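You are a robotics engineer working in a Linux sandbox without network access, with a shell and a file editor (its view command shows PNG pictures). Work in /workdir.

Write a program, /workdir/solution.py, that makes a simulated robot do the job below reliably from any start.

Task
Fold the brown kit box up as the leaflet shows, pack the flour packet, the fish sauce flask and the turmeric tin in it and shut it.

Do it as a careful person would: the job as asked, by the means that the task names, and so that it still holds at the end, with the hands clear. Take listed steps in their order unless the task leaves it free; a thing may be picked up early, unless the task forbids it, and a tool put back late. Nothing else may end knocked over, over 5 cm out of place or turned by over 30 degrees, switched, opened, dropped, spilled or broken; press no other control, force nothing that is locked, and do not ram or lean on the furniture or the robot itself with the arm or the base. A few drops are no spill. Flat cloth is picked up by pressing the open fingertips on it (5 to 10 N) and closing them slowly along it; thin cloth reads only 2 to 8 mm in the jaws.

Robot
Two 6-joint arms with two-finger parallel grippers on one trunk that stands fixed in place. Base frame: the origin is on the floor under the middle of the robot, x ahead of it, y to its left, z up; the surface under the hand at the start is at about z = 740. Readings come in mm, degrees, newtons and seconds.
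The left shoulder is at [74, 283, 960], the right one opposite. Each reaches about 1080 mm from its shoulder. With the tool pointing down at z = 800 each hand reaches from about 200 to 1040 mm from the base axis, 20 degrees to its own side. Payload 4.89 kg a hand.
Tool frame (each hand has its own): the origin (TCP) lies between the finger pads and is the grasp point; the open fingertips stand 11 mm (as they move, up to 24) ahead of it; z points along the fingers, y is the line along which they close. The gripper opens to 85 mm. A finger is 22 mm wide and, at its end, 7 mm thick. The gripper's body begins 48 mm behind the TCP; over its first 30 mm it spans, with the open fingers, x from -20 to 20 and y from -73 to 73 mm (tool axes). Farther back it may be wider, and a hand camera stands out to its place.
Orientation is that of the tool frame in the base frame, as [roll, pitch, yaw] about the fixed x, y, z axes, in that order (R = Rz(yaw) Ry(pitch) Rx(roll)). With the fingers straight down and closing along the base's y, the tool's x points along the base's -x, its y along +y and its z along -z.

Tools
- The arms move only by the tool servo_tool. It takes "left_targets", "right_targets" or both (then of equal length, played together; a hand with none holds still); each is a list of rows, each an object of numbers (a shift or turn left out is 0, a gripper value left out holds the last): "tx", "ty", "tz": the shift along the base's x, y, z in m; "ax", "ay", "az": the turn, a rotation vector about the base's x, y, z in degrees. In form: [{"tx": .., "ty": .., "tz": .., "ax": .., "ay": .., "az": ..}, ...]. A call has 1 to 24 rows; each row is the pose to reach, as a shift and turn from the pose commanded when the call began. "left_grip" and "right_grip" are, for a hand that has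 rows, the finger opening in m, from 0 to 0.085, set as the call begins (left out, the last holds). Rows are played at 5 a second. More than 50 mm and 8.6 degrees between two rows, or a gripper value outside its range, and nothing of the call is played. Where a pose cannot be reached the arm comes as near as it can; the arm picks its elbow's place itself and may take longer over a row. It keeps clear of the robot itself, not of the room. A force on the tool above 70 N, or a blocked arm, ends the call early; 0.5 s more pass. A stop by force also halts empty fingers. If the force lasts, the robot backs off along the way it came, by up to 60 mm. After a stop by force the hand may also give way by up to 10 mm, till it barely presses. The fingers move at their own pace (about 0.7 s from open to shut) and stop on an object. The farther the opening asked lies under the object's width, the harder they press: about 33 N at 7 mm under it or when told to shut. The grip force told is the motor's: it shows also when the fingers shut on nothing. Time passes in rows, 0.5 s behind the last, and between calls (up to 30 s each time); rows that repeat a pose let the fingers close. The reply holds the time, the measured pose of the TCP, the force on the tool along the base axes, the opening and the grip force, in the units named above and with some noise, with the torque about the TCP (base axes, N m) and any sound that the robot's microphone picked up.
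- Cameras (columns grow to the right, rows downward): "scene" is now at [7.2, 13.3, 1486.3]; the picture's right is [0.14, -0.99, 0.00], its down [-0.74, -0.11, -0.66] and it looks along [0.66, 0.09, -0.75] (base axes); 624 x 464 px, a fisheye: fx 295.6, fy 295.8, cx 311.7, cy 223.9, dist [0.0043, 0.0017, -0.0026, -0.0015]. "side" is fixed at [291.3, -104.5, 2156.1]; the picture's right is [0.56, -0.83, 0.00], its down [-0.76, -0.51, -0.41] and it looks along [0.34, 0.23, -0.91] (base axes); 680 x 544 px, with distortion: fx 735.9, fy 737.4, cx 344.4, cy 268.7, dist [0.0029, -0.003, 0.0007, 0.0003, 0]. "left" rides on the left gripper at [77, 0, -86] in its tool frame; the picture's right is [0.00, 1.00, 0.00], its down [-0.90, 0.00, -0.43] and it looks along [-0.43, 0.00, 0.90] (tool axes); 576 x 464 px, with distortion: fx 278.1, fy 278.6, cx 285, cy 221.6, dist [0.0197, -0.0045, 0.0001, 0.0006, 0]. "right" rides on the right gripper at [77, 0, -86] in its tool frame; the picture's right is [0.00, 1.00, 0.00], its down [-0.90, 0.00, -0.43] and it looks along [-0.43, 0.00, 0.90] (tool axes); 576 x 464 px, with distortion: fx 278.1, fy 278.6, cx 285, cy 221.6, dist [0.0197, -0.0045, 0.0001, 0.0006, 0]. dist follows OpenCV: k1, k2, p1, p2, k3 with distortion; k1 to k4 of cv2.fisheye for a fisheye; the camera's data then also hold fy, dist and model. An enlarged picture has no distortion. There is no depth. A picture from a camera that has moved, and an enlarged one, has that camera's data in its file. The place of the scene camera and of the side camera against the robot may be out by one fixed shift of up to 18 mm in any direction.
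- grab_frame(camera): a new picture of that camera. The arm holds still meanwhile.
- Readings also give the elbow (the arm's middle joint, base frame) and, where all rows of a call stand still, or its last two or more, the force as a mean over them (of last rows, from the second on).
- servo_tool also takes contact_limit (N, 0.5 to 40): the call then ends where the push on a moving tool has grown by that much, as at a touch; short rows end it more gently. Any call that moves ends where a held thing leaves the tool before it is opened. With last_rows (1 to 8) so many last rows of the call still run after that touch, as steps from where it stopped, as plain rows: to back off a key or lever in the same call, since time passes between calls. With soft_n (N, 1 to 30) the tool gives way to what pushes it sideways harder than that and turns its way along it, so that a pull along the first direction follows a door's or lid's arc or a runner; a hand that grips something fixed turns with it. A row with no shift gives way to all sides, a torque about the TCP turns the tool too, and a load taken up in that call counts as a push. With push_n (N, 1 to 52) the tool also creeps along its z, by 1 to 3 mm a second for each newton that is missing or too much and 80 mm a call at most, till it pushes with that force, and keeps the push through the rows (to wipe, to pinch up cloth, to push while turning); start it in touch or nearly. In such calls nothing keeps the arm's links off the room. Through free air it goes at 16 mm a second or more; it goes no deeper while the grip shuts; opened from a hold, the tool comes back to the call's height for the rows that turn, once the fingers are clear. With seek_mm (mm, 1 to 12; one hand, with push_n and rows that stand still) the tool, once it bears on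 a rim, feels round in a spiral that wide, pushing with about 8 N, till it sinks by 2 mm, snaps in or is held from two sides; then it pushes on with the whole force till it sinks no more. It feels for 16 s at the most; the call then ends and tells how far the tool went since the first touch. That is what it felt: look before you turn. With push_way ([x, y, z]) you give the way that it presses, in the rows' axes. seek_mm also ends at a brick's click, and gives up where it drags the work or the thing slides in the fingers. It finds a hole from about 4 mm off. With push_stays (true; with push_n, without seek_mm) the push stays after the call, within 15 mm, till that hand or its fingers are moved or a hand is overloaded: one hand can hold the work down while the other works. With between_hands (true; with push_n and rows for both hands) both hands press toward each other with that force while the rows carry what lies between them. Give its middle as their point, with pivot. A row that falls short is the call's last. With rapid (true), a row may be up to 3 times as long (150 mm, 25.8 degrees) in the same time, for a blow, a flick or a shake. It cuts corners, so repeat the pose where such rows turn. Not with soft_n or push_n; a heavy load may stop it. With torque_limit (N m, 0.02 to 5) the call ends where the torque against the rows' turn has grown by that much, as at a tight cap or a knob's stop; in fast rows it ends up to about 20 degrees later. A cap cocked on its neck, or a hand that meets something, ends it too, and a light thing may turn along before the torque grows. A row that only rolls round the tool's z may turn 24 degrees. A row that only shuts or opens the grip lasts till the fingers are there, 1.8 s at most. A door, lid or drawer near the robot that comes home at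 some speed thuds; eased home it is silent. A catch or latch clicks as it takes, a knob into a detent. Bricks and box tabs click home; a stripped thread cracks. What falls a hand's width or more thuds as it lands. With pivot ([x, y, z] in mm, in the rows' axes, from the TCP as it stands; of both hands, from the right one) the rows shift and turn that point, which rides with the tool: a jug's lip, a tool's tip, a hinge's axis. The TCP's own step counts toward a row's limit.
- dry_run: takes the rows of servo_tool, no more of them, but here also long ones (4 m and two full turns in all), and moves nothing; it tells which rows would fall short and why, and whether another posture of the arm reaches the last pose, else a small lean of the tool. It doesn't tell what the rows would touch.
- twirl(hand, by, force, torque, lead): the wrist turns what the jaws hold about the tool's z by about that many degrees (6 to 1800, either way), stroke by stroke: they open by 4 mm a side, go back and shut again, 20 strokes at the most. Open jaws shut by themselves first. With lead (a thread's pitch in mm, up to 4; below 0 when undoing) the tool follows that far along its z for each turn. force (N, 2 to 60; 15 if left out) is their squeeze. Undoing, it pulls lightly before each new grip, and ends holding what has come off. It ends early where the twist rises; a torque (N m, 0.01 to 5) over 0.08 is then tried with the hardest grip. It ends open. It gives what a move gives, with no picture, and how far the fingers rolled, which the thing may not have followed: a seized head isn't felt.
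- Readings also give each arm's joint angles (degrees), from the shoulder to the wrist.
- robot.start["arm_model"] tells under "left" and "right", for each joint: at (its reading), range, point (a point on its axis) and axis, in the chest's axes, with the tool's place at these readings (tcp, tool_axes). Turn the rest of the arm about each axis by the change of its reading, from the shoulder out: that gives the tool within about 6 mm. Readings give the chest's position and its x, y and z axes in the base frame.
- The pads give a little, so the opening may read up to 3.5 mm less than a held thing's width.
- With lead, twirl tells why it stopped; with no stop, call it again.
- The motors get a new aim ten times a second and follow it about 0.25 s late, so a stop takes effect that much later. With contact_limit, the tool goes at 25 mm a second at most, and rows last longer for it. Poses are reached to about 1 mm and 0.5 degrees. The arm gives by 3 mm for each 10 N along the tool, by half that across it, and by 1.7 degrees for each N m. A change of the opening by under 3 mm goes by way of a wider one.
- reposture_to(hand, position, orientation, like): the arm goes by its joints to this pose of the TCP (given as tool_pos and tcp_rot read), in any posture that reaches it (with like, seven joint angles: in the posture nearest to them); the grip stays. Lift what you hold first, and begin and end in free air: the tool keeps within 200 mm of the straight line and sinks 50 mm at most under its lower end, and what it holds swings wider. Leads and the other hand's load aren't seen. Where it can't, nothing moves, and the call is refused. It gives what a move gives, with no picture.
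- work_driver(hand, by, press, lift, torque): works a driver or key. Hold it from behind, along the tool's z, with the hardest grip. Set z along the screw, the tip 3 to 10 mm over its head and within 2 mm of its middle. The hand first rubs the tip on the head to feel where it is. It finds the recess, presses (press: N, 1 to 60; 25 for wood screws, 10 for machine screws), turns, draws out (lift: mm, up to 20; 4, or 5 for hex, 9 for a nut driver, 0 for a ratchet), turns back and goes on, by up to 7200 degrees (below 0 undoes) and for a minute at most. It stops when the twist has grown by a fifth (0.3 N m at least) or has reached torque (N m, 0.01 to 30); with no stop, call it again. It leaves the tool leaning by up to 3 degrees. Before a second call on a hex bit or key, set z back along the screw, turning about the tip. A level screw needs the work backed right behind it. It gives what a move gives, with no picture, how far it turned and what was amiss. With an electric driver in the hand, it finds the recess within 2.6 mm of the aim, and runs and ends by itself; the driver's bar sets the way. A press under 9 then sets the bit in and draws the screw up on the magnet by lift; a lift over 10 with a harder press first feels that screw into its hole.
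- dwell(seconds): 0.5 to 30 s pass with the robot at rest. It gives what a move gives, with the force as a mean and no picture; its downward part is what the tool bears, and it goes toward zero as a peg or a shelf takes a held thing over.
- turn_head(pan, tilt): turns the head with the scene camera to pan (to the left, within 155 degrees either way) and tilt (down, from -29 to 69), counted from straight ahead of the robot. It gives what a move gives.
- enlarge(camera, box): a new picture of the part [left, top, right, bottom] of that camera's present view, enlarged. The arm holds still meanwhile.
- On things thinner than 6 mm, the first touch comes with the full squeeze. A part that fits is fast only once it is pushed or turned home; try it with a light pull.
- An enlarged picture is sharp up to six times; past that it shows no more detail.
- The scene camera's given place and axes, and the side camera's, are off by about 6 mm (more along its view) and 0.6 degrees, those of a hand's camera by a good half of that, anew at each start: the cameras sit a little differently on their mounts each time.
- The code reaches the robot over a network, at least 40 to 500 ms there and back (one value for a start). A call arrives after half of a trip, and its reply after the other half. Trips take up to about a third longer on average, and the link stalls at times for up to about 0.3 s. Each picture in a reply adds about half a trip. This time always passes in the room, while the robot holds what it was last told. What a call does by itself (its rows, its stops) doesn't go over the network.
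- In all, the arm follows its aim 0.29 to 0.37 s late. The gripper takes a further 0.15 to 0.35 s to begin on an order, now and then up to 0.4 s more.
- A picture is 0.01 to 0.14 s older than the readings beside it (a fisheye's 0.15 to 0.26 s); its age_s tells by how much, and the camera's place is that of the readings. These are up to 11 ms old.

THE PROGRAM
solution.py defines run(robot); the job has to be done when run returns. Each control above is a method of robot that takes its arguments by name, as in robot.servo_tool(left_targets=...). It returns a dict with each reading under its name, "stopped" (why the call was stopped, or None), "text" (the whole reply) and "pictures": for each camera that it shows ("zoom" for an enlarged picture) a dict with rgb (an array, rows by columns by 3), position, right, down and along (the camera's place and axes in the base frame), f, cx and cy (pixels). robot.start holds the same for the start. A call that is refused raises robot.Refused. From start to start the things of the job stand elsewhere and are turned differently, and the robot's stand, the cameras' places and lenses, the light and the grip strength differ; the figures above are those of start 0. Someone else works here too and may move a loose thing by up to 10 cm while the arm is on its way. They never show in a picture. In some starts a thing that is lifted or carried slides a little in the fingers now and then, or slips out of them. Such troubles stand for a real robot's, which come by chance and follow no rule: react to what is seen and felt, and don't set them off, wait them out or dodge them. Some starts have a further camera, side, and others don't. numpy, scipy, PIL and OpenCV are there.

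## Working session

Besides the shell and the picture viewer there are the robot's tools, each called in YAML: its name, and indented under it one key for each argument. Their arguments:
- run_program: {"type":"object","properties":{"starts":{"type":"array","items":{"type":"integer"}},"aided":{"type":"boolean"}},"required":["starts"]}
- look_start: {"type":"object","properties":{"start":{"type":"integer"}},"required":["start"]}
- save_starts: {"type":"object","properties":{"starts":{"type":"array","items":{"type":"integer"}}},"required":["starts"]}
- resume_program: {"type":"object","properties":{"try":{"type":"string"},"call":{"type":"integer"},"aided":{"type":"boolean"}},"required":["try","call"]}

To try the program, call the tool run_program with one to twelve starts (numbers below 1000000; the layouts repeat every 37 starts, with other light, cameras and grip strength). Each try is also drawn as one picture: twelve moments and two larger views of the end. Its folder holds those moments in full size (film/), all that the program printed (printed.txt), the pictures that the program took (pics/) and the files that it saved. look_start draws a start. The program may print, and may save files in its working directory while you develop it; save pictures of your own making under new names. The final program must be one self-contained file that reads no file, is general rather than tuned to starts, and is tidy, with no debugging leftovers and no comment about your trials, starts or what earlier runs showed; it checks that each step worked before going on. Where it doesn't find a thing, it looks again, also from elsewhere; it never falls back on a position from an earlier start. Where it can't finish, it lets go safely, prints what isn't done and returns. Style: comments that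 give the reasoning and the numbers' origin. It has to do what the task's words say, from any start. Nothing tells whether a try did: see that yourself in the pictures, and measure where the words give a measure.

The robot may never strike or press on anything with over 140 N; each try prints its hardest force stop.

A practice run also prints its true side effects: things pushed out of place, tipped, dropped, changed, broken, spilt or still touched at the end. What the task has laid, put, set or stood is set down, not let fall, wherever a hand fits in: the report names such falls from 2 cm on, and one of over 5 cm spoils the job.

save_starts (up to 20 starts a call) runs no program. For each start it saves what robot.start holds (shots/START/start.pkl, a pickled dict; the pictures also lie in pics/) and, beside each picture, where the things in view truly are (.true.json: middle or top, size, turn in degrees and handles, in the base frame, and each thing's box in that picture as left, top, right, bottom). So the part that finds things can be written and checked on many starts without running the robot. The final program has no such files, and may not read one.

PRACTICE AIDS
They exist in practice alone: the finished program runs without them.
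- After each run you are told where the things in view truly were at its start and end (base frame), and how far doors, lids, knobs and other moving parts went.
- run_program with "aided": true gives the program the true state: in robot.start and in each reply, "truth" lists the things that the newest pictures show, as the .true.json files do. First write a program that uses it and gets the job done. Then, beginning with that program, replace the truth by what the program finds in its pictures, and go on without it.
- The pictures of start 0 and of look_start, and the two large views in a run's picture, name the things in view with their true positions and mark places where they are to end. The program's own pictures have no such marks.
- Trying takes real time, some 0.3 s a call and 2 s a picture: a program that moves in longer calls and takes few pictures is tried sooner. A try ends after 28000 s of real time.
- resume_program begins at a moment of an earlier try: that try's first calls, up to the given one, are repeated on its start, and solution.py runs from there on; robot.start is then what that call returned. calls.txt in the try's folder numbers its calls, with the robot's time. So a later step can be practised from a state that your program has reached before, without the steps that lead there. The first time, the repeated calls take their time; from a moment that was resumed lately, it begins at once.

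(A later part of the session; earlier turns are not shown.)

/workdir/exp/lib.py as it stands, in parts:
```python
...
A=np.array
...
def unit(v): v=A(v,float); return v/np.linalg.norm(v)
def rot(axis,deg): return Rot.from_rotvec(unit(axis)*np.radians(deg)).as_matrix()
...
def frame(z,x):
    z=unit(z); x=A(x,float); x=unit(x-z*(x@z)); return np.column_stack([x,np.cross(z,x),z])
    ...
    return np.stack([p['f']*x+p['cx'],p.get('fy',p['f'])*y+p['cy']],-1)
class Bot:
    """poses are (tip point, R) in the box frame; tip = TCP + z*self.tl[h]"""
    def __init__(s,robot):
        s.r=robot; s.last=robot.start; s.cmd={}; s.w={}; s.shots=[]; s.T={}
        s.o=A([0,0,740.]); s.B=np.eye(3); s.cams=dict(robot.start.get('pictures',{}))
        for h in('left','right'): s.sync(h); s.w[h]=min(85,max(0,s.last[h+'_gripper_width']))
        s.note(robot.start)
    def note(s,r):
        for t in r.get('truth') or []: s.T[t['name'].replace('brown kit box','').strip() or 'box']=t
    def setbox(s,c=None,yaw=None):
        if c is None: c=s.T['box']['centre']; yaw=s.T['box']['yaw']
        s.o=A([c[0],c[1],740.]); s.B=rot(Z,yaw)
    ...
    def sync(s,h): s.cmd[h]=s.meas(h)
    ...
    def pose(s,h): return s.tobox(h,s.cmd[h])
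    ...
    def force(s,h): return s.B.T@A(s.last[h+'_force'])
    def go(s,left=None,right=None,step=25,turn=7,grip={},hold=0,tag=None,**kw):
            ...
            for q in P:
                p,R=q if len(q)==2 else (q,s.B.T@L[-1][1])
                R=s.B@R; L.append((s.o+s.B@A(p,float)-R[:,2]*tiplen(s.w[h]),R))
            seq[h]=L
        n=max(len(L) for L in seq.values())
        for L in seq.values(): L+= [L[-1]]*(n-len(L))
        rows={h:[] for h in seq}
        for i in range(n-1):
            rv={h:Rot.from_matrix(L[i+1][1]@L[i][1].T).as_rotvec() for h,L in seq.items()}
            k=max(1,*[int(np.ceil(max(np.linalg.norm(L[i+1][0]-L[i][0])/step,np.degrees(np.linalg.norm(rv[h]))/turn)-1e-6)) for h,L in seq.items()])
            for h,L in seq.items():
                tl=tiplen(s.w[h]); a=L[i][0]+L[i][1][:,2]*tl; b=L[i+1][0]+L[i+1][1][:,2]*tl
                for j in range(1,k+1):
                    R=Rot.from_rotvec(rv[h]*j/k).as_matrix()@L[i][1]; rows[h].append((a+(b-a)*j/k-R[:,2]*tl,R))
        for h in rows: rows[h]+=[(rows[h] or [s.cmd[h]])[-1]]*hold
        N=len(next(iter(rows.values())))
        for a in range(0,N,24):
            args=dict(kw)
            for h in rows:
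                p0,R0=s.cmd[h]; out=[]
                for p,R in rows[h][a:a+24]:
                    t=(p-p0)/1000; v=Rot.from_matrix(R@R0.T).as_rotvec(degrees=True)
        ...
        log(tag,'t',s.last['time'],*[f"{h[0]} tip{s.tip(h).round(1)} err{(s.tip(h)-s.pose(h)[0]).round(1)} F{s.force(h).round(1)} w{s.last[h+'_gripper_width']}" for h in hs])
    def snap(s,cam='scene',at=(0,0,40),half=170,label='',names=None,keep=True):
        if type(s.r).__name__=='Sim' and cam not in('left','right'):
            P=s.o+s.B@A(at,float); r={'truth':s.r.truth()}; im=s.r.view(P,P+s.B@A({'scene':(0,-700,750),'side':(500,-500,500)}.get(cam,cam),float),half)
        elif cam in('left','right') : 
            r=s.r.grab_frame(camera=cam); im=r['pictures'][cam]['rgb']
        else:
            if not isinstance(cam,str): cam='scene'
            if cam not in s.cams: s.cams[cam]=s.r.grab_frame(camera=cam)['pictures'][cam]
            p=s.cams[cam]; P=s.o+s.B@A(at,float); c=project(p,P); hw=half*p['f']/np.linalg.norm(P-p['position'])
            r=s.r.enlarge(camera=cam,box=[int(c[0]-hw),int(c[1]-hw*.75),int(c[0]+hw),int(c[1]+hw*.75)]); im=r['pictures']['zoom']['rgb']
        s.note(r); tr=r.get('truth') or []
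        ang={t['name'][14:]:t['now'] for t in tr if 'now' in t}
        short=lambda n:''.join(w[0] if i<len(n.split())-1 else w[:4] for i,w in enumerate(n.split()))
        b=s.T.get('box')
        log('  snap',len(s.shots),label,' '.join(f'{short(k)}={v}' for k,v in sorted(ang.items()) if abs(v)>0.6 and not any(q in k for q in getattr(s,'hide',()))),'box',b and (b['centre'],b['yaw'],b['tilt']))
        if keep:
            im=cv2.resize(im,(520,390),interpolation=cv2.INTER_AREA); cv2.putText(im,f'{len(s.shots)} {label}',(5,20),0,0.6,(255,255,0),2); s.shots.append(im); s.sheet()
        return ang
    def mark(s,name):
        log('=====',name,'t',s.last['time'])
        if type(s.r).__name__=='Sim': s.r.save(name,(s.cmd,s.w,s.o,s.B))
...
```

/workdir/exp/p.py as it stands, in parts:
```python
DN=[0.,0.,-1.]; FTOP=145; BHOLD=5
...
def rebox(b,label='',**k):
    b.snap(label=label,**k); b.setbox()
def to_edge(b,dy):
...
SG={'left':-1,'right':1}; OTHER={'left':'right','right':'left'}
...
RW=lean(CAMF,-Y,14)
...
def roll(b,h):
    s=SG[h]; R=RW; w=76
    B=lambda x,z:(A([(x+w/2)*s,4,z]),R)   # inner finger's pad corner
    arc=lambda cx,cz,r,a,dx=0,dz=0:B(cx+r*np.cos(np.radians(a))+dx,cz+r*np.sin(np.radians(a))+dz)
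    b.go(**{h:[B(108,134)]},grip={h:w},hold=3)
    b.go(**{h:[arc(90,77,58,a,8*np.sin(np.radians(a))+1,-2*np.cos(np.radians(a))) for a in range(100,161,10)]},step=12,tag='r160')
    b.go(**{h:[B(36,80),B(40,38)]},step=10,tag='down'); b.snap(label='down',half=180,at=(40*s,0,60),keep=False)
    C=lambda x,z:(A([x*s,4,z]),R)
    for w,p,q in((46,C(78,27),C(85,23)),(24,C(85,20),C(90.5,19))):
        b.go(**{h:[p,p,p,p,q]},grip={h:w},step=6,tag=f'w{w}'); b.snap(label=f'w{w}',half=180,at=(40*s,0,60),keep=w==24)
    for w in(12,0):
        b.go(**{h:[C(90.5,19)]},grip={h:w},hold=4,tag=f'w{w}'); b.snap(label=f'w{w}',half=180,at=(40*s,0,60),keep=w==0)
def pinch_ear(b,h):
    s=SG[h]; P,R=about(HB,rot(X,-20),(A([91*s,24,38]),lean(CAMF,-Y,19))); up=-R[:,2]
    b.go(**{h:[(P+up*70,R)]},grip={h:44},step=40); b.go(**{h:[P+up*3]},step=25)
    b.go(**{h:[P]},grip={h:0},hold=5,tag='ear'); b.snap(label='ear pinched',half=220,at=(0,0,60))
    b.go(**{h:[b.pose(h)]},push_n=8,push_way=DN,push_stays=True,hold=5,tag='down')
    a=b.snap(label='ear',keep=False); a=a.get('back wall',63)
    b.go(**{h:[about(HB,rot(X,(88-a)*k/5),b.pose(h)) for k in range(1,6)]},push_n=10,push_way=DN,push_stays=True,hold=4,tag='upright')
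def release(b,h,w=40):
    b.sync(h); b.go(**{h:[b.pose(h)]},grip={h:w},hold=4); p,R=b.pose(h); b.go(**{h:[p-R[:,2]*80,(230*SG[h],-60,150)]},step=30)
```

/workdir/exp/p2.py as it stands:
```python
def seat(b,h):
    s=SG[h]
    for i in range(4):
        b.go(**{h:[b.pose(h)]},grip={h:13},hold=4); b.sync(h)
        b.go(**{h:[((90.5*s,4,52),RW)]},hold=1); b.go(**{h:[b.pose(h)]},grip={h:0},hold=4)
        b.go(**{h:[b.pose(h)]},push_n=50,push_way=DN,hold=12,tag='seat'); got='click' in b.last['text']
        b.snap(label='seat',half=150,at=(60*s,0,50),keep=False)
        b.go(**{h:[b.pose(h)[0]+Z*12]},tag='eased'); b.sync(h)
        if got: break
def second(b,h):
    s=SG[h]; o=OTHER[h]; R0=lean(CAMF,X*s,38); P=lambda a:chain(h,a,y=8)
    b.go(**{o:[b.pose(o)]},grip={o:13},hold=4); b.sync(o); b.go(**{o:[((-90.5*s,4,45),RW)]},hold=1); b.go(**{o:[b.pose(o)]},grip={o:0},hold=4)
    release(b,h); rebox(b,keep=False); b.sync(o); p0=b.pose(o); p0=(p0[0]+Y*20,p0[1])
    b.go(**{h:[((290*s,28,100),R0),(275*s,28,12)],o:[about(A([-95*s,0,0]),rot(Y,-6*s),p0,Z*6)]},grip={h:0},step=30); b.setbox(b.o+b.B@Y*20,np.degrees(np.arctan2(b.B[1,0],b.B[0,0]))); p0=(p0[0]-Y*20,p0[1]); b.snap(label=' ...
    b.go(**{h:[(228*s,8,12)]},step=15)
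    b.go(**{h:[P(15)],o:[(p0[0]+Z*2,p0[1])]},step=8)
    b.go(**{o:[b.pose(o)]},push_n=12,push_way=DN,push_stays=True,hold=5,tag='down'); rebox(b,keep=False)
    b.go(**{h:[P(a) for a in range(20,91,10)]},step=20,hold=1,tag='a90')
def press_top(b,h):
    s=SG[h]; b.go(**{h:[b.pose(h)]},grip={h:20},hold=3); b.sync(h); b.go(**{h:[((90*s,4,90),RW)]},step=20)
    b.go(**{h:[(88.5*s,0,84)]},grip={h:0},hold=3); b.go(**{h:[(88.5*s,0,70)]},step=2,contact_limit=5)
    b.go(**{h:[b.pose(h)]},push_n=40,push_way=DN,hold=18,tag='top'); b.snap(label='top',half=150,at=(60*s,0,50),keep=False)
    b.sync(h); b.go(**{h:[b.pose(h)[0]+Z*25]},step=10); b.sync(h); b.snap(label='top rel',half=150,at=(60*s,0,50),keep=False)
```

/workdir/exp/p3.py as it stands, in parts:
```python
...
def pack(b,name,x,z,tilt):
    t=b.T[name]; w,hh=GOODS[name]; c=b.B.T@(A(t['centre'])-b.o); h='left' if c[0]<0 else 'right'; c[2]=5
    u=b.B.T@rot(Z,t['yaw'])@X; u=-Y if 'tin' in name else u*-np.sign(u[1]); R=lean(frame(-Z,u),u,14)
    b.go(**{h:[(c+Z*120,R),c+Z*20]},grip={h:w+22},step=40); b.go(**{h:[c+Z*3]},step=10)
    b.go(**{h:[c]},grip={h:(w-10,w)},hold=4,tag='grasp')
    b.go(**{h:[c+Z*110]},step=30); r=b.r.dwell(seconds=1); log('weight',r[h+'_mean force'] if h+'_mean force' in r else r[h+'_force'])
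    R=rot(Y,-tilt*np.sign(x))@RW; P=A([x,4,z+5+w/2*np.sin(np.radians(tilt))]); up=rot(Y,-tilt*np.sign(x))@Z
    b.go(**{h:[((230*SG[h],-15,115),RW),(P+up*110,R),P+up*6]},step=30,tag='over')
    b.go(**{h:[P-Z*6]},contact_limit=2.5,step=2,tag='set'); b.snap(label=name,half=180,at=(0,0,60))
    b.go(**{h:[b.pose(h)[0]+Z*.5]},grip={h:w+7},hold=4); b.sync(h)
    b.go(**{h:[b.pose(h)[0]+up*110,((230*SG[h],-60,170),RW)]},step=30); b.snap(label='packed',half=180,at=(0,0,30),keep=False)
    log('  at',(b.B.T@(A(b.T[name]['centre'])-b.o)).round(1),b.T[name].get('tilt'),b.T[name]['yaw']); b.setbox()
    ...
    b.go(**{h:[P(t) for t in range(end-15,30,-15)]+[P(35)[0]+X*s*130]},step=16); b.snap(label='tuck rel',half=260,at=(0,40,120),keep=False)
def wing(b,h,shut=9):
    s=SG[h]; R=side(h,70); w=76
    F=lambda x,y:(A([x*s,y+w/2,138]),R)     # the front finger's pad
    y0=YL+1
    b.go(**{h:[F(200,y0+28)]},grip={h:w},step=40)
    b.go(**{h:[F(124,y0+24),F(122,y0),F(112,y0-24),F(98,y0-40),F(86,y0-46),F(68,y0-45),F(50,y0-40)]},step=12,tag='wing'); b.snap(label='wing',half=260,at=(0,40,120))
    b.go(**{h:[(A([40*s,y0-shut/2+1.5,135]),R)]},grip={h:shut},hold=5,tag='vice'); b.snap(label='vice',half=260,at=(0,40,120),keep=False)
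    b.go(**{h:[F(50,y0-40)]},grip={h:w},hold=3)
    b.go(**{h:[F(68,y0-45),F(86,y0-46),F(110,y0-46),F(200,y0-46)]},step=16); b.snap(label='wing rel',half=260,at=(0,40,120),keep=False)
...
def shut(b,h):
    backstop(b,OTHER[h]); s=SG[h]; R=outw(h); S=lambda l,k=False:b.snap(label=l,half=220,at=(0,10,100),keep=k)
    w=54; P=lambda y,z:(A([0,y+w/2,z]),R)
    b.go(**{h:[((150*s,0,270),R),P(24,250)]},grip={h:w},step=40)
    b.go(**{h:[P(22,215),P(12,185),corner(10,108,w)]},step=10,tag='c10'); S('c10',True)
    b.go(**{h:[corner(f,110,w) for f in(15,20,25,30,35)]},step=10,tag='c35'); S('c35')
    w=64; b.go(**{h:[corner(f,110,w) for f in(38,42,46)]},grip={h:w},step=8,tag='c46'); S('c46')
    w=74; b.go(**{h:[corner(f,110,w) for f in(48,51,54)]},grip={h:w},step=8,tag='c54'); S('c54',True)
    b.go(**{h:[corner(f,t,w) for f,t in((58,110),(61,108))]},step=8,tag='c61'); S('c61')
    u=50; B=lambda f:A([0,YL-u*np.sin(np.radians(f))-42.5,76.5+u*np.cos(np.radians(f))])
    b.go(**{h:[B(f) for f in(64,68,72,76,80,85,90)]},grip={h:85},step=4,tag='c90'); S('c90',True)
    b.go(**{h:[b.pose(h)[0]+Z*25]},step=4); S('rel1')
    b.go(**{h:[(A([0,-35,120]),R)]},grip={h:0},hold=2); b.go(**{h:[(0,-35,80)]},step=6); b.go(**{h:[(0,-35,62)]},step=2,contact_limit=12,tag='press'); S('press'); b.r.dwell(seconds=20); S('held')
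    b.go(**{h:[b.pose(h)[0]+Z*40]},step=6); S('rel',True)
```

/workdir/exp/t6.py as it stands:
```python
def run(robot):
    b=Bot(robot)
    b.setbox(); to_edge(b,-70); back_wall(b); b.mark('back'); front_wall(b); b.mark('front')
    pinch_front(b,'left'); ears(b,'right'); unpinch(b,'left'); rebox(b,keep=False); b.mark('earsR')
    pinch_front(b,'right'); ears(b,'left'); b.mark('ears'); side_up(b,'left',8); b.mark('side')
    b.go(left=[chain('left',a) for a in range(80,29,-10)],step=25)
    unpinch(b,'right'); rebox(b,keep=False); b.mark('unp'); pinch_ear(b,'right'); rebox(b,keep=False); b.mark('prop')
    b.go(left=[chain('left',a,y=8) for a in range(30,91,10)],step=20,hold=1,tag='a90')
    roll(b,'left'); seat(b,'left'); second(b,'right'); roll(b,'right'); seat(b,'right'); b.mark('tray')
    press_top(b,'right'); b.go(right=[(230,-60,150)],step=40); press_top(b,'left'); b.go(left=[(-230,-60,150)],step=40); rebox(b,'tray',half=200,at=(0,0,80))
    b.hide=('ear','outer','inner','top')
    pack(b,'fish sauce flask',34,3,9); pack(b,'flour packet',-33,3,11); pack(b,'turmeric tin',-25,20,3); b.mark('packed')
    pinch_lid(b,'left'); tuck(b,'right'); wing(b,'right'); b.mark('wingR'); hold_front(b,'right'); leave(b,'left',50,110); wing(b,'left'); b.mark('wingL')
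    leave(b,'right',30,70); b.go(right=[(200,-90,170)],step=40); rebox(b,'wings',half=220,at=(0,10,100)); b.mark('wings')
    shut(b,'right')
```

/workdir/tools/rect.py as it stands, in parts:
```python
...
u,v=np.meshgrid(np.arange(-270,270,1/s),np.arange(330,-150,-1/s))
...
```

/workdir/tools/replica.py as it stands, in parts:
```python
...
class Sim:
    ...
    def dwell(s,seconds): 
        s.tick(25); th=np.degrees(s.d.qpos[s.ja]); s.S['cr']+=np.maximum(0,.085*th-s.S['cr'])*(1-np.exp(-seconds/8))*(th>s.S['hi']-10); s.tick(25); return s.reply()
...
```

```bash
cd /workdir; f='s/[lr][bf]ear=[0-9.]* //g; s/[lr]owall=[0-9.]* //g; s/rlwing=1.. //; s/err\[0. 0. 0.\] //'; sed -n '/===== unp/,$p' runs/024_start0/log.txt | sed "$f" | cut -c1-210; echo; sed -n '/===== unp/,$p' runs/024_start37/log.txt | sed "$f" | grep -v '^w\|^r160\|^down\|^a90\|eased' | cut -c1-210; grep -A0 'time' runs/024_start37/replies.txt | tail -1
```

```text
===== unp t 215.0
ear t 222.7 r tip[91.2 38.6 46.5] err[ 0.2  0.2 -0.4] F[-0.5 -0.1  0.2] w2.9
  snap 4 ear pinched bwall=62.0 fwall=84.2 liwall=1.3 lwtop=1.2 rwtop=0.7 box ([628.0, 67.0, 742.0], -89.0, 0)
down t 224.8 r tip[91.  38.7 46.4] F[-0.  -2.7  8. ] w2.9
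  snap 5 ear bwall=62.1 fwall=84.2 liwall=1.3 lwtop=1.2 rwtop=0.7 box ([628.0, 68.0, 742.0], -89.0, 0)
upright t 227.6 r tip[90.4 20.5 33.1] F[ 0.4 -2.1  8.8] w2.9
  snap 5  bwall=88.5 fwall=84.0 liwall=1.2 lwtop=1.2 rwtop=0.7 box ([631.0, 70.0, 742.0], -91.0, 0)
===== prop t 227.6
a90 t 231.5 l tip[-101.9    7.4  137.1] err[ 0.1 -0.6 -0.4] F[-1.2 -0.4  0.7] w0.0
r160 t 235.7 l tip[-77.6   3.1  98.7] err[-0.4 -0.9 -0. ] F[-1.9 -0.5  1.7] w76.5
down t 237.9 l tip[-78.2   2.9  38.2] err[-0.2 -1.1  0.2] F[0.4 0.2 2.3] w76.5
  snap 5 down bwall=88.9 liwall=39.3 lwtop=91.4 rwtop=0.7 box ([629.0, 68.0, 741.0], -89.0, 0)
w46 t 240.0 l tip[-84.6   3.   23.2] err[ 0.4 -1.   0.2] F[1.4 0.6 0.5] w46.7
  snap 5 w46 bwall=89.0 liwall=63.9 lwtop=92.6 rwtop=0.7 box ([630.0, 69.0, 742.0], -90.0, 0)
   >> stopped in row 5 (left hand): the held thing left the tool; the commanded pose is now the measured one 
w24 t 243.5 l tip[-87.8   5.   19.5] err[2.7 1.  0.5] F[8.3 3.3 1.6] w25.0
  snap 5 w24 bwall=89.0 liwall=82.0 lwtop=85.1 rwtop=0.7 box ([631.0, 72.0, 741.0], -91.0, 0)
w12 t 245.8 l tip[-90.3   5.1  20. ] err[0.2 1.1 1. ] F[1.7 0.6 4.6] w14.6
  snap 6 w12 bwall=89.1 liwall=103.9 lwtop=71.0 rwtop=0.7 box ([632.0, 72.0, 741.0], -91.0, 0)
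w0 t 252.6 l tip[-90.9   5.1  20.1] err[-0.4  1.1  1.1] F[-1.5 -0.   3.9] w9.2
  snap 6 w0 bwall=89.4 liwall=109.5 lwtop=70.5 rwtop=0.7 box ([632.0, 71.0, 741.0], -91.0, 0)
   >>  ['heard: click, click']
seat t 262.6 l tip[-90.4   7.   45.3] F[-3.7 -9.4 47.1] w9.2
  snap 7 seat liwall=86.9 lwtop=93.4 rwtop=0.7 box ([632.0, 71.0, 741.0], -91.0, 0)
eased t 263.7 l tip[-90.7   7.1  45.3] err[ -0.2   0.1 -12. ] F[-0.3 -4.1 21. ] w9.2
  snap 7  bwall=89.8 fwall=84.6 liwall=87.8 lwtop=92.6 box ([633.0, 70.0, 742.0], -91.0, 0)
  snap 7 lifted bwall=89.8 fwall=84.6 liwall=87.8 lwtop=92.6 rwtop=0.7 box ([653.0, 71.0, 758.0], -91.0, 6)
down t 282.5 l tip[-90.5   3.6  44.6] F[-1.7 -1.9 11.2] w9.6
  snap 8  bwall=89.7 fwall=84.6 liwall=87.7 lwtop=92.6 riwall=6.9 rwtop=7.6 box ([654.0, 70.0, 743.0], -91.0, 1)
a90 t 286.7 r tip[102.7   8.5 138.4] F[ 0.5 -0.2  0. ] w0.2
r160 t 290.8 r tip[77.3  3.2 99.9] err[ 0.  -0.8  1.2] F[1.7 0.8 1.5] w76.6
down t 293.0 r tip[78.5  4.1 39.1] err[0.5 0.1 1.1] F[-0.   1.2  2.2] w76.8
  snap 8 down liwall=87.7 lwtop=92.7 riwall=34.2 rwtop=94.8 box ([654.0, 70.0, 741.0], -91.0, 0)
w46 t 295.1 r tip[84.3  3.4 23.4] err[-0.7 -0.6  0.4] F[-1.4 -0.4  0.7] w45.8
  snap 8 w46 liwall=87.7 lwtop=92.7 riwall=60.0 rwtop=94.9 box ([654.0, 70.0, 741.0], -91.0, 0)
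   >> stopped in row 5 (right hand): the held thing left the tool; the commanded pose is now the measured one 
w24 t 298.7 r tip[87.1  4.  20.4] err[-3.4 -0.   1.4] F[-10.3  -2.    3.9] w25.7
  snap 8 w24 liwall=87.7 lwtop=92.7 riwall=76.5 rwtop=89.0 box ([654.0, 67.0, 741.0], -91.0, 0)
w12 t 301.1 r tip[89.7  4.2 20.9] err[-0.8  0.2  1.9] F[-2.  -2.3  5.6] w15.0
  snap 9 w12 liwall=87.6 lwtop=92.7 riwall=102.1 rwtop=72.0 box ([654.0, 68.0, 741.0], -91.0, 0)
w0 t 303.6 r tip[91.5  4.6 20.9] err[1.  0.6 1.9] F[1.8 0.4 5.4] w8.9
  snap 9 w0 liwall=87.6 lwtop=92.8 riwall=110.0 rwtop=70.0 box ([654.0, 69.0, 741.0], -91.0, 0)
   >>  ['heard: click, click']
seat t 313.4 r tip[90.7  5.  46.9] F[  8.3 -10.2  47.1] w9.6
  snap 10 seat liwall=87.6 lwtop=92.8 riwall=86.4 rwtop=93.9 box ([654.0, 69.0, 741.0], -91.0, 0)
eased t 314.5 r tip[90.6  5.1 46.7] err[ -0.    0.1 -12.2] F[ 4.1 -1.6 23.2] w9.6
===== tray t 314.5
   >> stopped in row 6 (right hand): touch 
top t 326.7 r tip[87.9 -0.  77. ] F[ 5.9 -7.  39.8] w0.0
  snap 10 top liwall=87.6 lwtop=92.8 riwall=86.2 rwtop=94.1 box ([654.0, 69.0, 741.0], -91.0, 0)
  snap 10 top rel liwall=87.6 lwtop=92.8 riwall=86.3 rwtop=93.1 box ([654.0, 69.0, 742.0], -91.0, 0)
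   >> stopped in row 6 (left hand): touch 
top t 341.4 l tip[-87.    0.3  77.2] F[-0.2 -7.7 40.8] w0.0
  snap 10 top bwall=86.8 fwall=85.0 liwall=86.2 lwtop=94.1 rwtop=93.1 box ([654.0, 70.0, 741.0], -91.0, 0)
  snap 10 top rel bwall=86.8 fwall=85.0 liwall=86.3 lwtop=93.2 rwtop=93.1 box ([654.0, 70.0, 741.0], -91.0, 0)
  snap 10 tray liwall=86.3 lwtop=93.2 riwall=86.3 rwtop=93.1 box ([654.0, 70.0, 741.0], -91.0, 0)
grasp t 350.5 r tip[356.2  76.5   5.7] err[-0.5  0.2  0.7] F[-0.5  0.6  0.5] w35.9
weight [0.26, -0.07, -0.57]
over t 358.1 r tip[31.5  4.6 16.5] F[0.5 0.1 0.2] w35.9
   >> stopped in row 5 (right hand): touch 
set t 359.6 r tip[33.3  3.8 11.6] F[0.6 0.7 0.5] w35.9
  snap 11 fish sauce flask bwall=86.8 fwall=85.0 box ([654.0, 70.0, 741.0], -91.0, 0)
  snap 12 packed box ([654.0, 70.0, 741.0], -91.0, 0)
  at [32.9  3.6 11. ] 0 180.0
grasp t 370.9 l tip[-383.8    4.1    5.1] err[-0.7  0.7  0.1] F[-0.6 -0.9  0.2] w51.9
weight [0.26, 0.03, -0.62]
over t 378.7 l tip[-31.4   5.8  18.3] F[-0.5 -0.4 -0.3] w51.9
   >> stopped in row 5 (left hand): touch 
set t 380.3 l tip[-32.7   4.6  13.4] F[-0.7  0.5  0.3] w51.9
  snap 12 flour packet bwall=86.8 fwall=85.0 box ([654.0, 70.0, 741.0], -91.0, 0)
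  snap 13 packed box ([654.0, 71.0, 741.0], -91.0, 0)
  at [-33.    2.4  11. ] 0 179.0
grasp t 391.4 r tip[282.2 188.2   5. ] err[-0.5 -0.8 -0. ] F[0.7 0.7 0.2] w51.1
weight [0.08, 0.22, -0.3]
over t 399.4 r tip[-25.1   4.2  32.3] err[-0.4  0.2 -0.1] F[ 0.3  0.3 -0.9] w51.1
   >> stopped in row 5 (right hand): touch 
set t 401.0 r tip[-24.9   4.1  25.8] F[-0.1  0.4  0.8] w51.1
  snap 13 turmeric tin bwall=86.8 fwall=85.0 box ([654.0, 71.0, 741.0], -91.0, 0)
  snap 14 packed box ([654.0, 71.0, 741.0], -91.0, 0)
  at [-24.1   4.6  28. ] 0 -55.0
===== packed t 406.8
lid t 414.7 l tip[-62.3  58.9 138.9] err[-0.3 -0.1 -0.1] F[1.4 0.5 2.5] w2.8
  snap 14 lid bwall=86.8 fwall=85.0 lid=3.1 box ([652.0, 71.0, 741.0], -91.0, 0)
tuck t 425.0 r tip[ 48.2   8.9 180.2] err[ 0.2 -2.2  2.4] F[-0.   1.6  4.7] w0.0
  snap 14 tuck bwall=86.8 llwing=1.5 lid=3.4 tflap=107.1 box ([650.0, 72.0, 742.0], -93.0, 0)
  snap 15 tuck rel bwall=86.8 fwall=84.9 lid=3.0 tflap=55.8 box ([652.0, 71.0, 741.0], -91.0, 0)
wing t 435.5 r tip[ 50.7  58.7 137.9] F[1.2 0.5 0.1] w76.4
  snap 15 wing bwall=86.8 llwing=0.9 lid=2.9 rlwing=131.7 tflap=55.8 box ([651.0, 72.0, 742.0], -92.0, 0)
vice t 438.6 r tip[ 40.6  56.8 134.8] err[ 0.6  0.8 -0.2] F[1.  1.6 0.1] w9.3
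  snap 16 vice bwall=86.9 lid=3.0 rlwing=172.0 tflap=55.8 box ([652.0, 71.0, 742.0], -92.0, 0)
  snap 16 wing rel bwall=86.9 lid=3.0 rlwing=94.1 tflap=55.8 box ([652.0, 71.0, 741.0], -91.0, 0)
===== wingR t 445.1
   >>  ['right hand out of reach, approached as far as the arm can: row 10 (row 10: joint 6 at its end (1 is at the shoulder); short by 5.0 mm and 5.0 degrees)']
   >>  ['right hand out of reach, approached as far as the arm can: row 1 (row 1: joint 6 at its end (1 is at the shoulder); short by 4.0 mm and 6.0 degrees)']
OFF t 449.0 l tip[-62.3  61.1 138.9] err[-0.2  0.1 -0.1] F[ 0.  -1.1  0.8] w2.8 r tip[197.6  -0.7 141.3] err[159.4  64.3  34.4] F[ 0.4 -0.1 -0.4] w40.1
  snap 16 OFF bwall=86.9 lid=3.0 rlwing=94.1 tflap=55.8 box ([652.0, 71.0, 741.0], -91.0, 0)

===== unp t 226.9
ear t 235.1 r tip[91.7 39.1 46.2] F[ 0.1  0.2 -0.2] w2.8
  snap 4 ear pinched bwall=64.2 fwall=84.2 liwall=1.2 lwtop=1.2 rwtop=0.8 box ([627.0, 67.0, 742.0], -90.0, 0)
  snap 5 ear bwall=64.4 fwall=84.2 liwall=1.2 lwtop=1.2 rwtop=0.8 box ([627.0, 67.0, 742.0], -90.0, 0)
upright t 240.7 r tip[91.8 22.7 34.5] F[ 2.3 -2.3  9.7] w2.8
  snap 5  bwall=88.8 fwall=84.0 liwall=1.2 lwtop=1.2 rwtop=0.8 box ([630.0, 68.0, 742.0], -91.0, 0)
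===== prop t 240.7
  snap 5 down bwall=89.4 liwall=38.4 lwtop=91.9 rwtop=0.8 box ([628.0, 66.0, 741.0], -89.0, 0)
  snap 5 w46 bwall=89.6 liwall=61.8 lwtop=93.1 rwtop=0.8 box ([629.0, 68.0, 741.0], -90.0, 0)
   >> stopped in row 5 (left hand): the held thing left the tool; the commanded pose is now the measured one 
  snap 5 w24 bwall=89.8 liwall=79.4 lwtop=86.9 rwtop=0.8 box ([630.0, 71.0, 741.0], -91.0, 0)
  snap 6 w12 bwall=90.0 liwall=102.4 lwtop=71.8 rwtop=0.8 box ([630.0, 71.0, 741.0], -91.0, 0)
  snap 6 w0 liwall=110.1 lwtop=70.0 rwtop=0.8 box ([630.0, 69.0, 741.0], -91.0, 0)
   >>  ['heard: click, click']
seat t 273.4 l tip[-91.    6.3  10.2] F[-4.5  1.3 32. ] w9.3
  snap 7 seat bwall=90.9 liwall=97.9 lwtop=82.5 rwtop=0.8 box ([631.0, 69.0, 741.0], -91.0, 0)
  snap 7  bwall=91.0 fwall=84.3 liwall=97.6 lwtop=82.8 box ([629.0, 69.0, 742.0], -91.0, 0)
  snap 7 lifted bwall=91.0 fwall=84.3 liwall=97.6 lwtop=82.8 rwtop=0.8 box ([649.0, 69.0, 757.0], -91.0, 6)
  snap 8  bwall=90.9 fwall=84.3 liwall=97.6 lwtop=82.7 riwall=7.5 rwtop=8.2 box ([649.0, 69.0, 743.0], -91.0, 1)
  snap 8 down liwall=97.6 lwtop=82.8 riwall=35.9 rwtop=92.7 box ([649.0, 68.0, 741.0], -91.0, 0)
  snap 8 w46 liwall=97.6 lwtop=82.8 riwall=62.3 rwtop=92.7 box ([649.0, 68.0, 741.0], -91.0, 0)
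   >> stopped in row 5 (right hand): the held thing left the tool; the commanded pose is now the measured one 
  snap 8 w24 liwall=97.6 lwtop=82.8 riwall=92.8 rwtop=77.6 box ([649.0, 68.0, 741.0], -91.0, 0)
  snap 9 w12 liwall=97.5 lwtop=82.8 riwall=104.6 rwtop=70.6 box ([649.0, 67.0, 741.0], -91.0, 0)
  snap 9 w0 liwall=97.5 lwtop=82.8 riwall=110.4 rwtop=69.6 box ([649.0, 67.0, 741.0], -91.0, 0)
   >>  ['heard: click, click']
seat t 328.2 r tip[90.5  7.7  9.5] F[ 9.2  1.1 32.9] w9.4
  snap 10 seat liwall=97.5 lwtop=82.8 riwall=98.0 rwtop=82.4 box ([649.0, 68.0, 741.0], -91.0, 0)
===== tray t 329.7
   >> stopped in row 5 (right hand): touch 
top t 342.1 r tip[87.  -0.2 76.9] F[-0.8 -8.9 39.2] w0.0
  snap 10 top liwall=97.5 lwtop=82.9 riwall=86.4 rwtop=93.7 box ([649.0, 68.0, 741.0], -91.0, 0)
OFF t 344.0 l tip[-89.3   6.2  42.9] err[ 0.5  0.1 -0.6] F[-1.2 -0.6 12.3] w9.7 r tip[88.5  0.4 81.5] err[  1.6   0.6 -20.4] F[-0.4 -0.4  0.8] w0.0
  snap 10 OFF liwall=97.5 lwtop=82.9 riwall=86.2 rwtop=93.2 box ([649.0, 68.0, 741.0], -91.0, 0)
time: 344.0
```

View /workdir/runs/024_start0/sheet1.jpg

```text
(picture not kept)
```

```bash
cd /workdir
python3 - <<'E'
s=open('exp/lib.py').read()
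s=s.replace("class Bot:","""def split(R):
    a=np.cross(-Z,R[:,2]); sw=unit(a+1e-12)*np.degrees(np.arccos(np.clip(-R[2,2],-1,1))); x=Rot.from_rotvec(-sw,degrees=True).apply(R[:,0].copy())
    return A([sw[0],sw[1],np.degrees(np.arctan2(-x[1],-x[0]))])
def join(v): return Rot.from_rotvec([v[0],v[1],0],degrees=True).as_matrix()@rot(Z,v[2])@frame(-Z,-X)
class Bot:""")
s=s.replace("rv={h:Rot.from_matrix(L[i+1][1]@L[i][1].T).as_rotvec() for h,L in seq.items()}","rv={h:np.radians(split(L[i+1][1])-split(L[i][1])) for h,L in seq.items()}")
s=s.replace("R=Rot.from_rotvec(rv[h]*j/k).as_matrix()@L[i][1];","R=join(split(L[i][1])+np.degrees(rv[h])*j/k);")
s=s.replace("turn=7,","turn=6.3,")
s=s.replace("names=None,keep=True):\n","names=None,keep=True,must=False):\n        if getattr(s,'quiet',0) and not must: return\n")
open('exp/lib.py','w').write(s)
s=open('exp/p.py').read()
s=s.replace("b.snap(label=label,**k); b.setbox()","b.snap(label=label,must=True,**k); b.setbox()").replace("a=b.snap(label='ear',keep=False)","a=b.snap(label='ear',keep=False,must=True)").replace("for w in(12,0):","for w in(12,):")
open('exp/p.py','w').write(s)
s=open('exp/p2.py').read()
i=s.index("def seat"); j=s.index("def second")
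s='''def unload(b,h):
    for i in range(3):
        f=b.force(h)[2]; b.sync(h)
        if f<4 and i: break
        b.go(**{h:[b.pose(h)[0]+Z*min(18,1+f*.4)]},step=10,tag='unload'); b.sync(h)
def seat(b,h):
    s=SG[h]
    b.go(**{h:[((90.5*s,4,19),RW)]},grip={h:7},hold=3,tag='w7'); b.snap(label='w7',half=150,at=(60*s,0,50),keep=False,must=True)
    for i in range(3):
        b.go(**{h:[b.pose(h)]},push_n=48,push_way=DN,hold=14,tag='seat'); got='click' in b.last['text']
        b.snap(label='seat',half=150,at=(60*s,0,50),keep=False,must=True)
        if got and b.force(h)[2]>42: break
        if i: break
    b.go(**{h:[b.pose(h)[0]+Z*15]},grip={h:18},step=5); b.sync(h)
'''+s[j:]
s=s.replace("b.go(**{o:[b.pose(o)]},grip={o:13},hold=4); b.sync(o); b.go(**{o:[((-90.5*s,4,45),RW)]},hold=1)","b.go(**{o:[((-90.5*s,4,45),RW)]},hold=1); b.sync(o); b.go(**{o:[((-90.5*s,4,45),RW)]})")
open('exp/p2.py','w').write(s)
s=open('exp/t6.py').read()
s=s.replace("b=Bot(robot)\n","b=Bot(robot); b.quiet=1\n")
s=s.replace("press_top(b,'right'); b.go(right=[(230,-60,150)],step=40); press_top(b,'left'); b.go(left=[(-230,-60,150)],step=40);","release(b,'right',20); release(b,'left',20);")
s=s.replace("b.mark('wingR');","b.mark('wingR'); b.quiet=0;")
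open('exp/t6.py','w').write(s)
s=open('exp/p3.py').read()
s=s.replace("b.snap(label='packed',half=180,at=(0,0,30),keep=False)","b.snap(label='packed',half=180,at=(0,0,30),keep=False,must=True)")
s=s.replace("def wing(b,h,shut=9)","def wing(b,h,shut=11)")
s=s.replace("step=6); S('rel',True)","step=3); S('rel',True); b.go(left=[b.pose('left')[0]+A([-100,20,40])],right=[(150,-50,180)]); b.r.dwell(seconds=10); S('end',True); b.snap(cam='side',label='end',half=150)")
open('exp/p3.py','w').write(s)
E
./mk exp/p.py exp/p2.py exp/p3.py exp/t6.py
```

```text
IK call 14 right [ 6. 81.  1. 64. 37. 69.] 13
IK call 14 right [ 6. 79.  1. 61. 38. 65.] 13
IK call 14 right [ 7. 79. -1. 56. 39. 62.] 11
IK call 14 right [ 7. 76.  2. 55. 41. 59.] 9
mock ok 170 calls 398 s
```

run_program:
  starts: [0]
  aided: true

```text
start 0: the program ran to its end; ended at 508 s after 216 calls; force stops 0; side effects: none; picture: runs/025_start0/film.png
truly, at the start (base frame, mm): brown kit box middle [691.0, 68.0, 741.0], turned -90.0 degrees; flour packet middle [664.0, 453.0, 748.0], turned -146.0 degrees; brown kit box inside top [695.0, 68.0, 743.0], turned -90.0 degrees; fish sauce flask middle [724.0, -288.0, 748.0], turned -164.0 degrees; turmeric tin middle [838.0, -215.0, 748.0], turned -55.0 degrees; brown kit box left inner wall middle [692.0, 277.0, 741.0], turned to 0.0 degrees (shut 90.0, open 0.0); brown kit box right front ear middle [599.0, -47.0, 741.0], turned to -0.0 degrees (shut 90.0, open 0.0); brown kit box left wall top middle [692.0, 238.0, 741.0], turned to 0.0 degrees (shut 90.0, open 0.0); brown kit box right inner wall middle [690.0, -141.0, 741.0], turned to 0.0 degrees (shut 90.0, open 0.0); brown kit box left front ear middle [600.0, 184.0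, 741.0], turned to -0.0 degrees (shut 90.0, open 0.0); brown kit box right wall top middle [691.0, -102.0, 741.0], turned to 0.0 degrees (shut 90.0, open 0.0); brown kit box left outer wall middle [691.0, 198.0, 741.0], turned to -0.0 degrees (shut 90.0, open 0.0); brown kit box right outer wall middle [691.0, -62.0, 741.0], turned to -0.0 degrees (shut 90.0, open 0.0); brown kit box front wall middle [598.0, 69.0, 741.0], turned to -0.0 degrees (shut 90.0, open 0.0); brown kit box left back ear middle [783.0, 183.0, 741.0], turned to 0.0 degrees (shut 90.0, open 0.0); brown kit box right back ear middle [782.0, -47.0, 741.0], turned to 0.0 degrees (shut 90.0, open 0.0)
truly, at the end (base frame, mm): brown kit box middle [646.0, 68.0, 741.0], turned -90.0 degrees; flour packet middle [646.0, 99.0, 751.0], turned -179.0 degrees; brown kit box inside top [650.0, 68.0, 743.0], turned -90.0 degrees; fish sauce flask middle [646.0, 32.0, 751.0], turned -179.0 degrees; turmeric tin middle [648.0, 92.0, 768.0], turned -55.0 degrees; brown kit box left back ear middle [676.0, 158.0, 776.0], turned to 89.5 degrees (shut 90.0, open 0.0); brown kit box left wall top middle [645.0, 158.0, 815.0], turned to 89.1 degrees (shut 90.0, open 0.0); brown kit box left lid wing middle [640.0, 149.0, 823.0], turned to 90.2 degrees (shut 90.0, open 0.0); brown kit box left outer wall middle [645.0, 161.0, 778.0], turned to 89.6 degrees (shut 90.0, open 0.0); brown kit box left inner wall middle [645.0, 154.0, 779.0], turned to 90.4 degrees (shut 90.0, open 0.0); brown kit box back wall middle [701.0, 68.0, 778.0], turned to 91.0 degrees (shut 90.0, open 0.0); brown kit box left front ear middle [614.0, 158.0, 777.0], turned to 89.5 degrees (shut 90.0, open 0.0); brown kit box right lid wing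 middle [641.0, -15.0, 823.0], turned to 89.5 degrees (shut 90.0, open 0.0); brown kit box right wall top middle [646.0, -23.0, 814.0], turned to 90.8 degrees (shut 90.0, open 0.0); brown kit box lid middle [656.0, 68.0, 846.0], turned to 54.2 degrees (shut 90.0, open 0.0); brown kit box tuck flap middle [579.0, 67.0, 869.0], turned to 48.1 degrees (shut 90.0, open 0.0)
truly, parts that move: brown kit box left inner wall turns from 90 (shut) to 0 (open) degrees: 0 at the start, 0 to 105.6 on the way, 90.4 at the end; brown kit box right front ear turns from 90 (shut) to 0 (open) degrees: -0 at the start, -10.8 to 166.9 on the way, 89.5 at the end; brown kit box left wall top turns from 90 (shut) to 0 (open) degrees: 0 at the start, -0.1 to 91.2 on the way, 89.1 at the end; brown kit box right inner wall turns from 90 (shut) to 0 (open) degrees: 0 at the start, 0 to 109.4 on the way, 88.4 at the end; brown kit box left front ear turns from 90 (shut) to 0 (open) degrees: -0 at the start, -10.8 to 165.8 on the way, 89.5 at the end; brown kit box right wall top turns from 90 (shut) to 0 (open) degrees: 0 at the start, -0.1 to 93.3 on the way, 90.8 at the end; brown kit box left outer wall turns from 90 (shut) to 0 (open) degrees: -0 at the start, -0.2 to 90.3 on the way, 89.6 at the end; brown kit box right outer wall turns from 90 (shut) to 0 (open) degrees: -0 at the start, -0 to 90.3 on the way, 89.6 at the end
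```

```bash
cd /workdir; f='s/[lr][bf]ear=[0-9.]* //g; s/[lr]owall=[0-9.]* //g; s/rlwing=1.. //; s/err\[0. 0. 0.\] //'; ./last >/dev/null; sed -n '/===== prop/,$p' L/log.txt | sed "$f" | grep -v '^r160\|^down\|^a90\|eased\|^grasp\|^weight\|^over\|^set\|^w46\|touch' | cut -c1-210; ls L
```

```text
===== prop t 225.7
w24 t 240.4 l tip[-87.4   4.6  20.3] err[3.1 0.6 1.3] F[8.3 3.4 1.2] w25.6
w12 t 242.6 l tip[-89.8   5.   21. ] err[0.7 1.  2. ] F[-0.9  2.7  4.6] w15.6
w7 t 244.6 l tip[-90.7   4.7  20.6] err[-0.2  0.7  1.6] F[-2.1  0.4  2.3] w10.2
  snap 1 w7 bwall=88.5 liwall=105.6 lwtop=74.6 rwtop=0.8 box ([627.0, 69.0, 742.0], -88.0, 0)
   >>  ['heard: click, click']
seat t 248.5 l tip[-90.2   4.5   6.8] F[-3.8 -3.9 49.2] w10.2
  snap 1 seat bwall=88.9 liwall=89.2 lwtop=91.2 rwtop=0.7 box ([627.0, 68.0, 741.0], -89.0, 0)
  snap 1  bwall=89.0 fwall=84.3 liwall=89.6 lwtop=90.8 box ([626.0, 68.0, 742.0], -90.0, 0)
  snap 1  bwall=89.0 fwall=84.3 liwall=89.6 lwtop=90.8 riwall=7.3 rwtop=8.0 box ([645.0, 68.0, 742.0], -90.0, 0)
   >> stopped in row 5 (right hand): the held thing left the tool; the commanded pose is now the measured one 
w24 t 282.4 r tip[87.7  4.1 20.3] err[-2.8  0.1  1.3] F[-7.9  2.5  2.4] w24.9
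w12 t 284.6 r tip[90.1  4.1 21.3] err[-0.4  0.1  2.3] F[-1.9  0.5  3.9] w14.4
w7 t 286.6 r tip[91.4  4.6 21.2] err[0.9 0.6 2.2] F[0.2 2.1 2.8] w9.6
  snap 1 w7 liwall=89.4 lwtop=91.0 riwall=109.4 rwtop=70.7 box ([646.0, 67.0, 741.0], -90.0, 0)
   >>  ['heard: click, click']
seat t 290.5 r tip[90.9  6.2  7.8] F[ 7.  -5.2 47.5] w9.3
  snap 1 seat liwall=89.4 lwtop=91.0 riwall=88.1 rwtop=92.3 box ([646.0, 67.0, 741.0], -90.0, 0)
===== tray t 292.1
  snap 1 tray liwall=89.6 lwtop=89.9 riwall=87.7 rwtop=91.7 box ([645.0, 67.0, 741.0], -90.0, 0)
  snap 2 packed box ([646.0, 68.0, 741.0], -90.0, 0)
  at [34.  6. 11.] 0 -180.0
  snap 2 packed box ([646.0, 68.0, 741.0], -90.0, 0)
  at [-31.   4.  11.] 0 180.0
  snap 2 packed box ([646.0, 68.0, 741.0], -90.0, 0)
  at [-25.   5.  28.] 0 -55.0
===== packed t 364.7
lid t 372.9 l tip[-62.6  58.9 139. ] err[-0.6 -0.1 -0. ] F[0.1 0.5 1.1] w2.8
  snap 2 lid bwall=86.6 fwall=84.5 lid=3.4 box ([644.0, 68.0, 741.0], -90.0, 0)
tuck t 383.4 r tip[ 46.6  12.4 180. ] err[-1.4  1.2  2.3] F[0.2 1.1 4.1] w0.0
wing t 394.4 r tip[ 51.4  56.4 140.2] F[ 1.1  0.3 -0.5] w76.4
vice t 396.4 r tip[ 39.7  55.5 134.8] err[-0.3  0.5 -0.2] F[-0.6  1.9  1. ] w11.7
===== wingR t 401.2
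pinch t 415.1 r tip[ 12.3 -57.   42. ] F[ 0.3  0.4 11.9] w2.7
  snap 2 pinched fwall=89.3 lid=3.1 tflap=55.7 box ([644.0, 68.0, 741.0], -90.0, 0)
wing t 425.2 l tip[-51.5  55.6 137.9] err[-1.5 -1.4 -0.1] F[-2.  -0.2 -0.2] w76.4
  snap 2 wing fwall=90.2 llwing=134.1 tflap=55.2 box ([644.0, 68.0, 742.0], -90.0, 0)
vice t 427.4 l tip[-41.   53.1 135.4] F[0.8 0.2 0.1] w11.4
  snap 3 vice fwall=89.9 llwing=169.1 lid=-1.4 tflap=55.1 box ([644.0, 68.0, 742.0], -90.0, 0)
  snap 3 wing rel bwall=90.1 fwall=89.9 rlwing=89.6 box ([644.0, 68.0, 742.0], -90.0, 0)
===== wingL t 433.0
  snap 3 wings llwing=90.3 lid=-1.2 rlwing=89.6 box ([644.0, 68.0, 741.0], -90.0, 0)
===== wings t 438.5
stop t 444.5 l tip[-7.9 66.8 31.5] err[ 0.1 -0.2 -0.5] F[-0.9  0.1  0.2] w0.3
c10 t 449.8 r tip[ -0.7  18.2 162. ] err[-0.7 -3.   0.7] F[ 0.8 -0.4  3. ] w53.8
  snap 4 c10 bwall=90.1 llwing=90.3 lid=14.6 rlwing=89.6 tflap=102.1 box ([644.0, 68.0, 741.0], -90.0, 0)
c35 t 451.8 r tip[ -0.7  -9.1 130.6] err[-0.7 -4.   1.4] F[-0.2 -1.1  2.2] w54.4
  snap 5 c35 bwall=90.2 fwall=89.8 llwing=90.3 lid=36.1 rlwing=89.6 tflap=103.7 box ([644.0, 68.0, 741.0], -90.0, 0)
c46 t 453.6 r tip[ -1.4 -12.3 112.7] err[-1.4 -3.5  1.9] F[-0.2 -0.6  3.6] w65.1
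  snap 5 c46 bwall=90.2 fwall=89.8 llwing=90.3 lid=44.0 rlwing=89.6 tflap=104.3 box ([644.0, 68.0, 741.0], -90.0, 0)
c54 t 456.6 r tip[ -1.  -10.9  98.1] err[-1.  -3.3  0.5] F[-0.7 -1.6  2.7] w75.1
  snap 5 c54 bwall=91.0 fwall=89.8 llwing=90.3 lid=50.0 rlwing=89.6 tflap=106.5 box ([645.0, 68.0, 741.0], -90.0, 0)
c61 t 458.0 r tip[ -0.9 -11.6  96.7] err[-0.9 -2.1  3.1] F[0.  1.4 5. ] w76.2
  snap 6 c61 bwall=91.1 fwall=89.8 llwing=90.3 lid=51.2 rlwing=89.6 tflap=105.6 box ([645.0, 68.0, 741.0], -90.0, 0)
c90 t 461.5 r tip[ -0.9 -36.7  78.6] err[-0.9 -2.2  2.1] F[-0.2  0.5  3.7] w86.2
  snap 6 c90 bwall=91.1 fwall=89.8 llwing=90.3 lid=81.0 rlwing=89.6 tflap=60.9 box ([632.0, 69.0, 741.0], -90.0, 0)
  snap 7 rel1 bwall=91.0 fwall=89.8 llwing=90.3 lid=64.9 rlwing=89.6 tflap=61.4 box ([633.0, 68.0, 741.0], -90.0, 0)
press t 469.7 r tip[  0.1 -35.1  79.2] F[ 0.4 -0.6  3.9] w0.4
  snap 7 press bwall=90.9 fwall=90.0 llwing=90.2 lid=86.7 rlwing=89.6 tflap=38.8 box ([645.0, 68.0, 741.0], -90.0, 0)
  snap 7 held bwall=91.0 fwall=90.1 llwing=90.2 lid=86.5 rlwing=89.5 tflap=42.0 box ([645.0, 68.0, 741.0], -90.0, 0)
  snap 7 rel bwall=91.0 fwall=90.1 llwing=90.2 lid=64.3 rlwing=89.5 tflap=47.9 box ([646.0, 68.0, 741.0], -90.0, 0)
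  snap 8 end bwall=91.0 llwing=90.2 lid=54.2 rlwing=89.5 tflap=48.1 box ([646.0, 68.0, 741.0], -90.0, 0)
  snap 9 end bwall=91.0 llwing=90.2 lid=54.2 rlwing=89.5 tflap=48.1 box ([646.0, 68.0, 741.0], -90.0, 0)
calls.txt
film
film.png
log.txt
pics
printed.txt
replies.txt
sheet0.jpg
sheet1.jpg
solution.py
```

View /workdir/runs/025_start0/sheet0.jpg

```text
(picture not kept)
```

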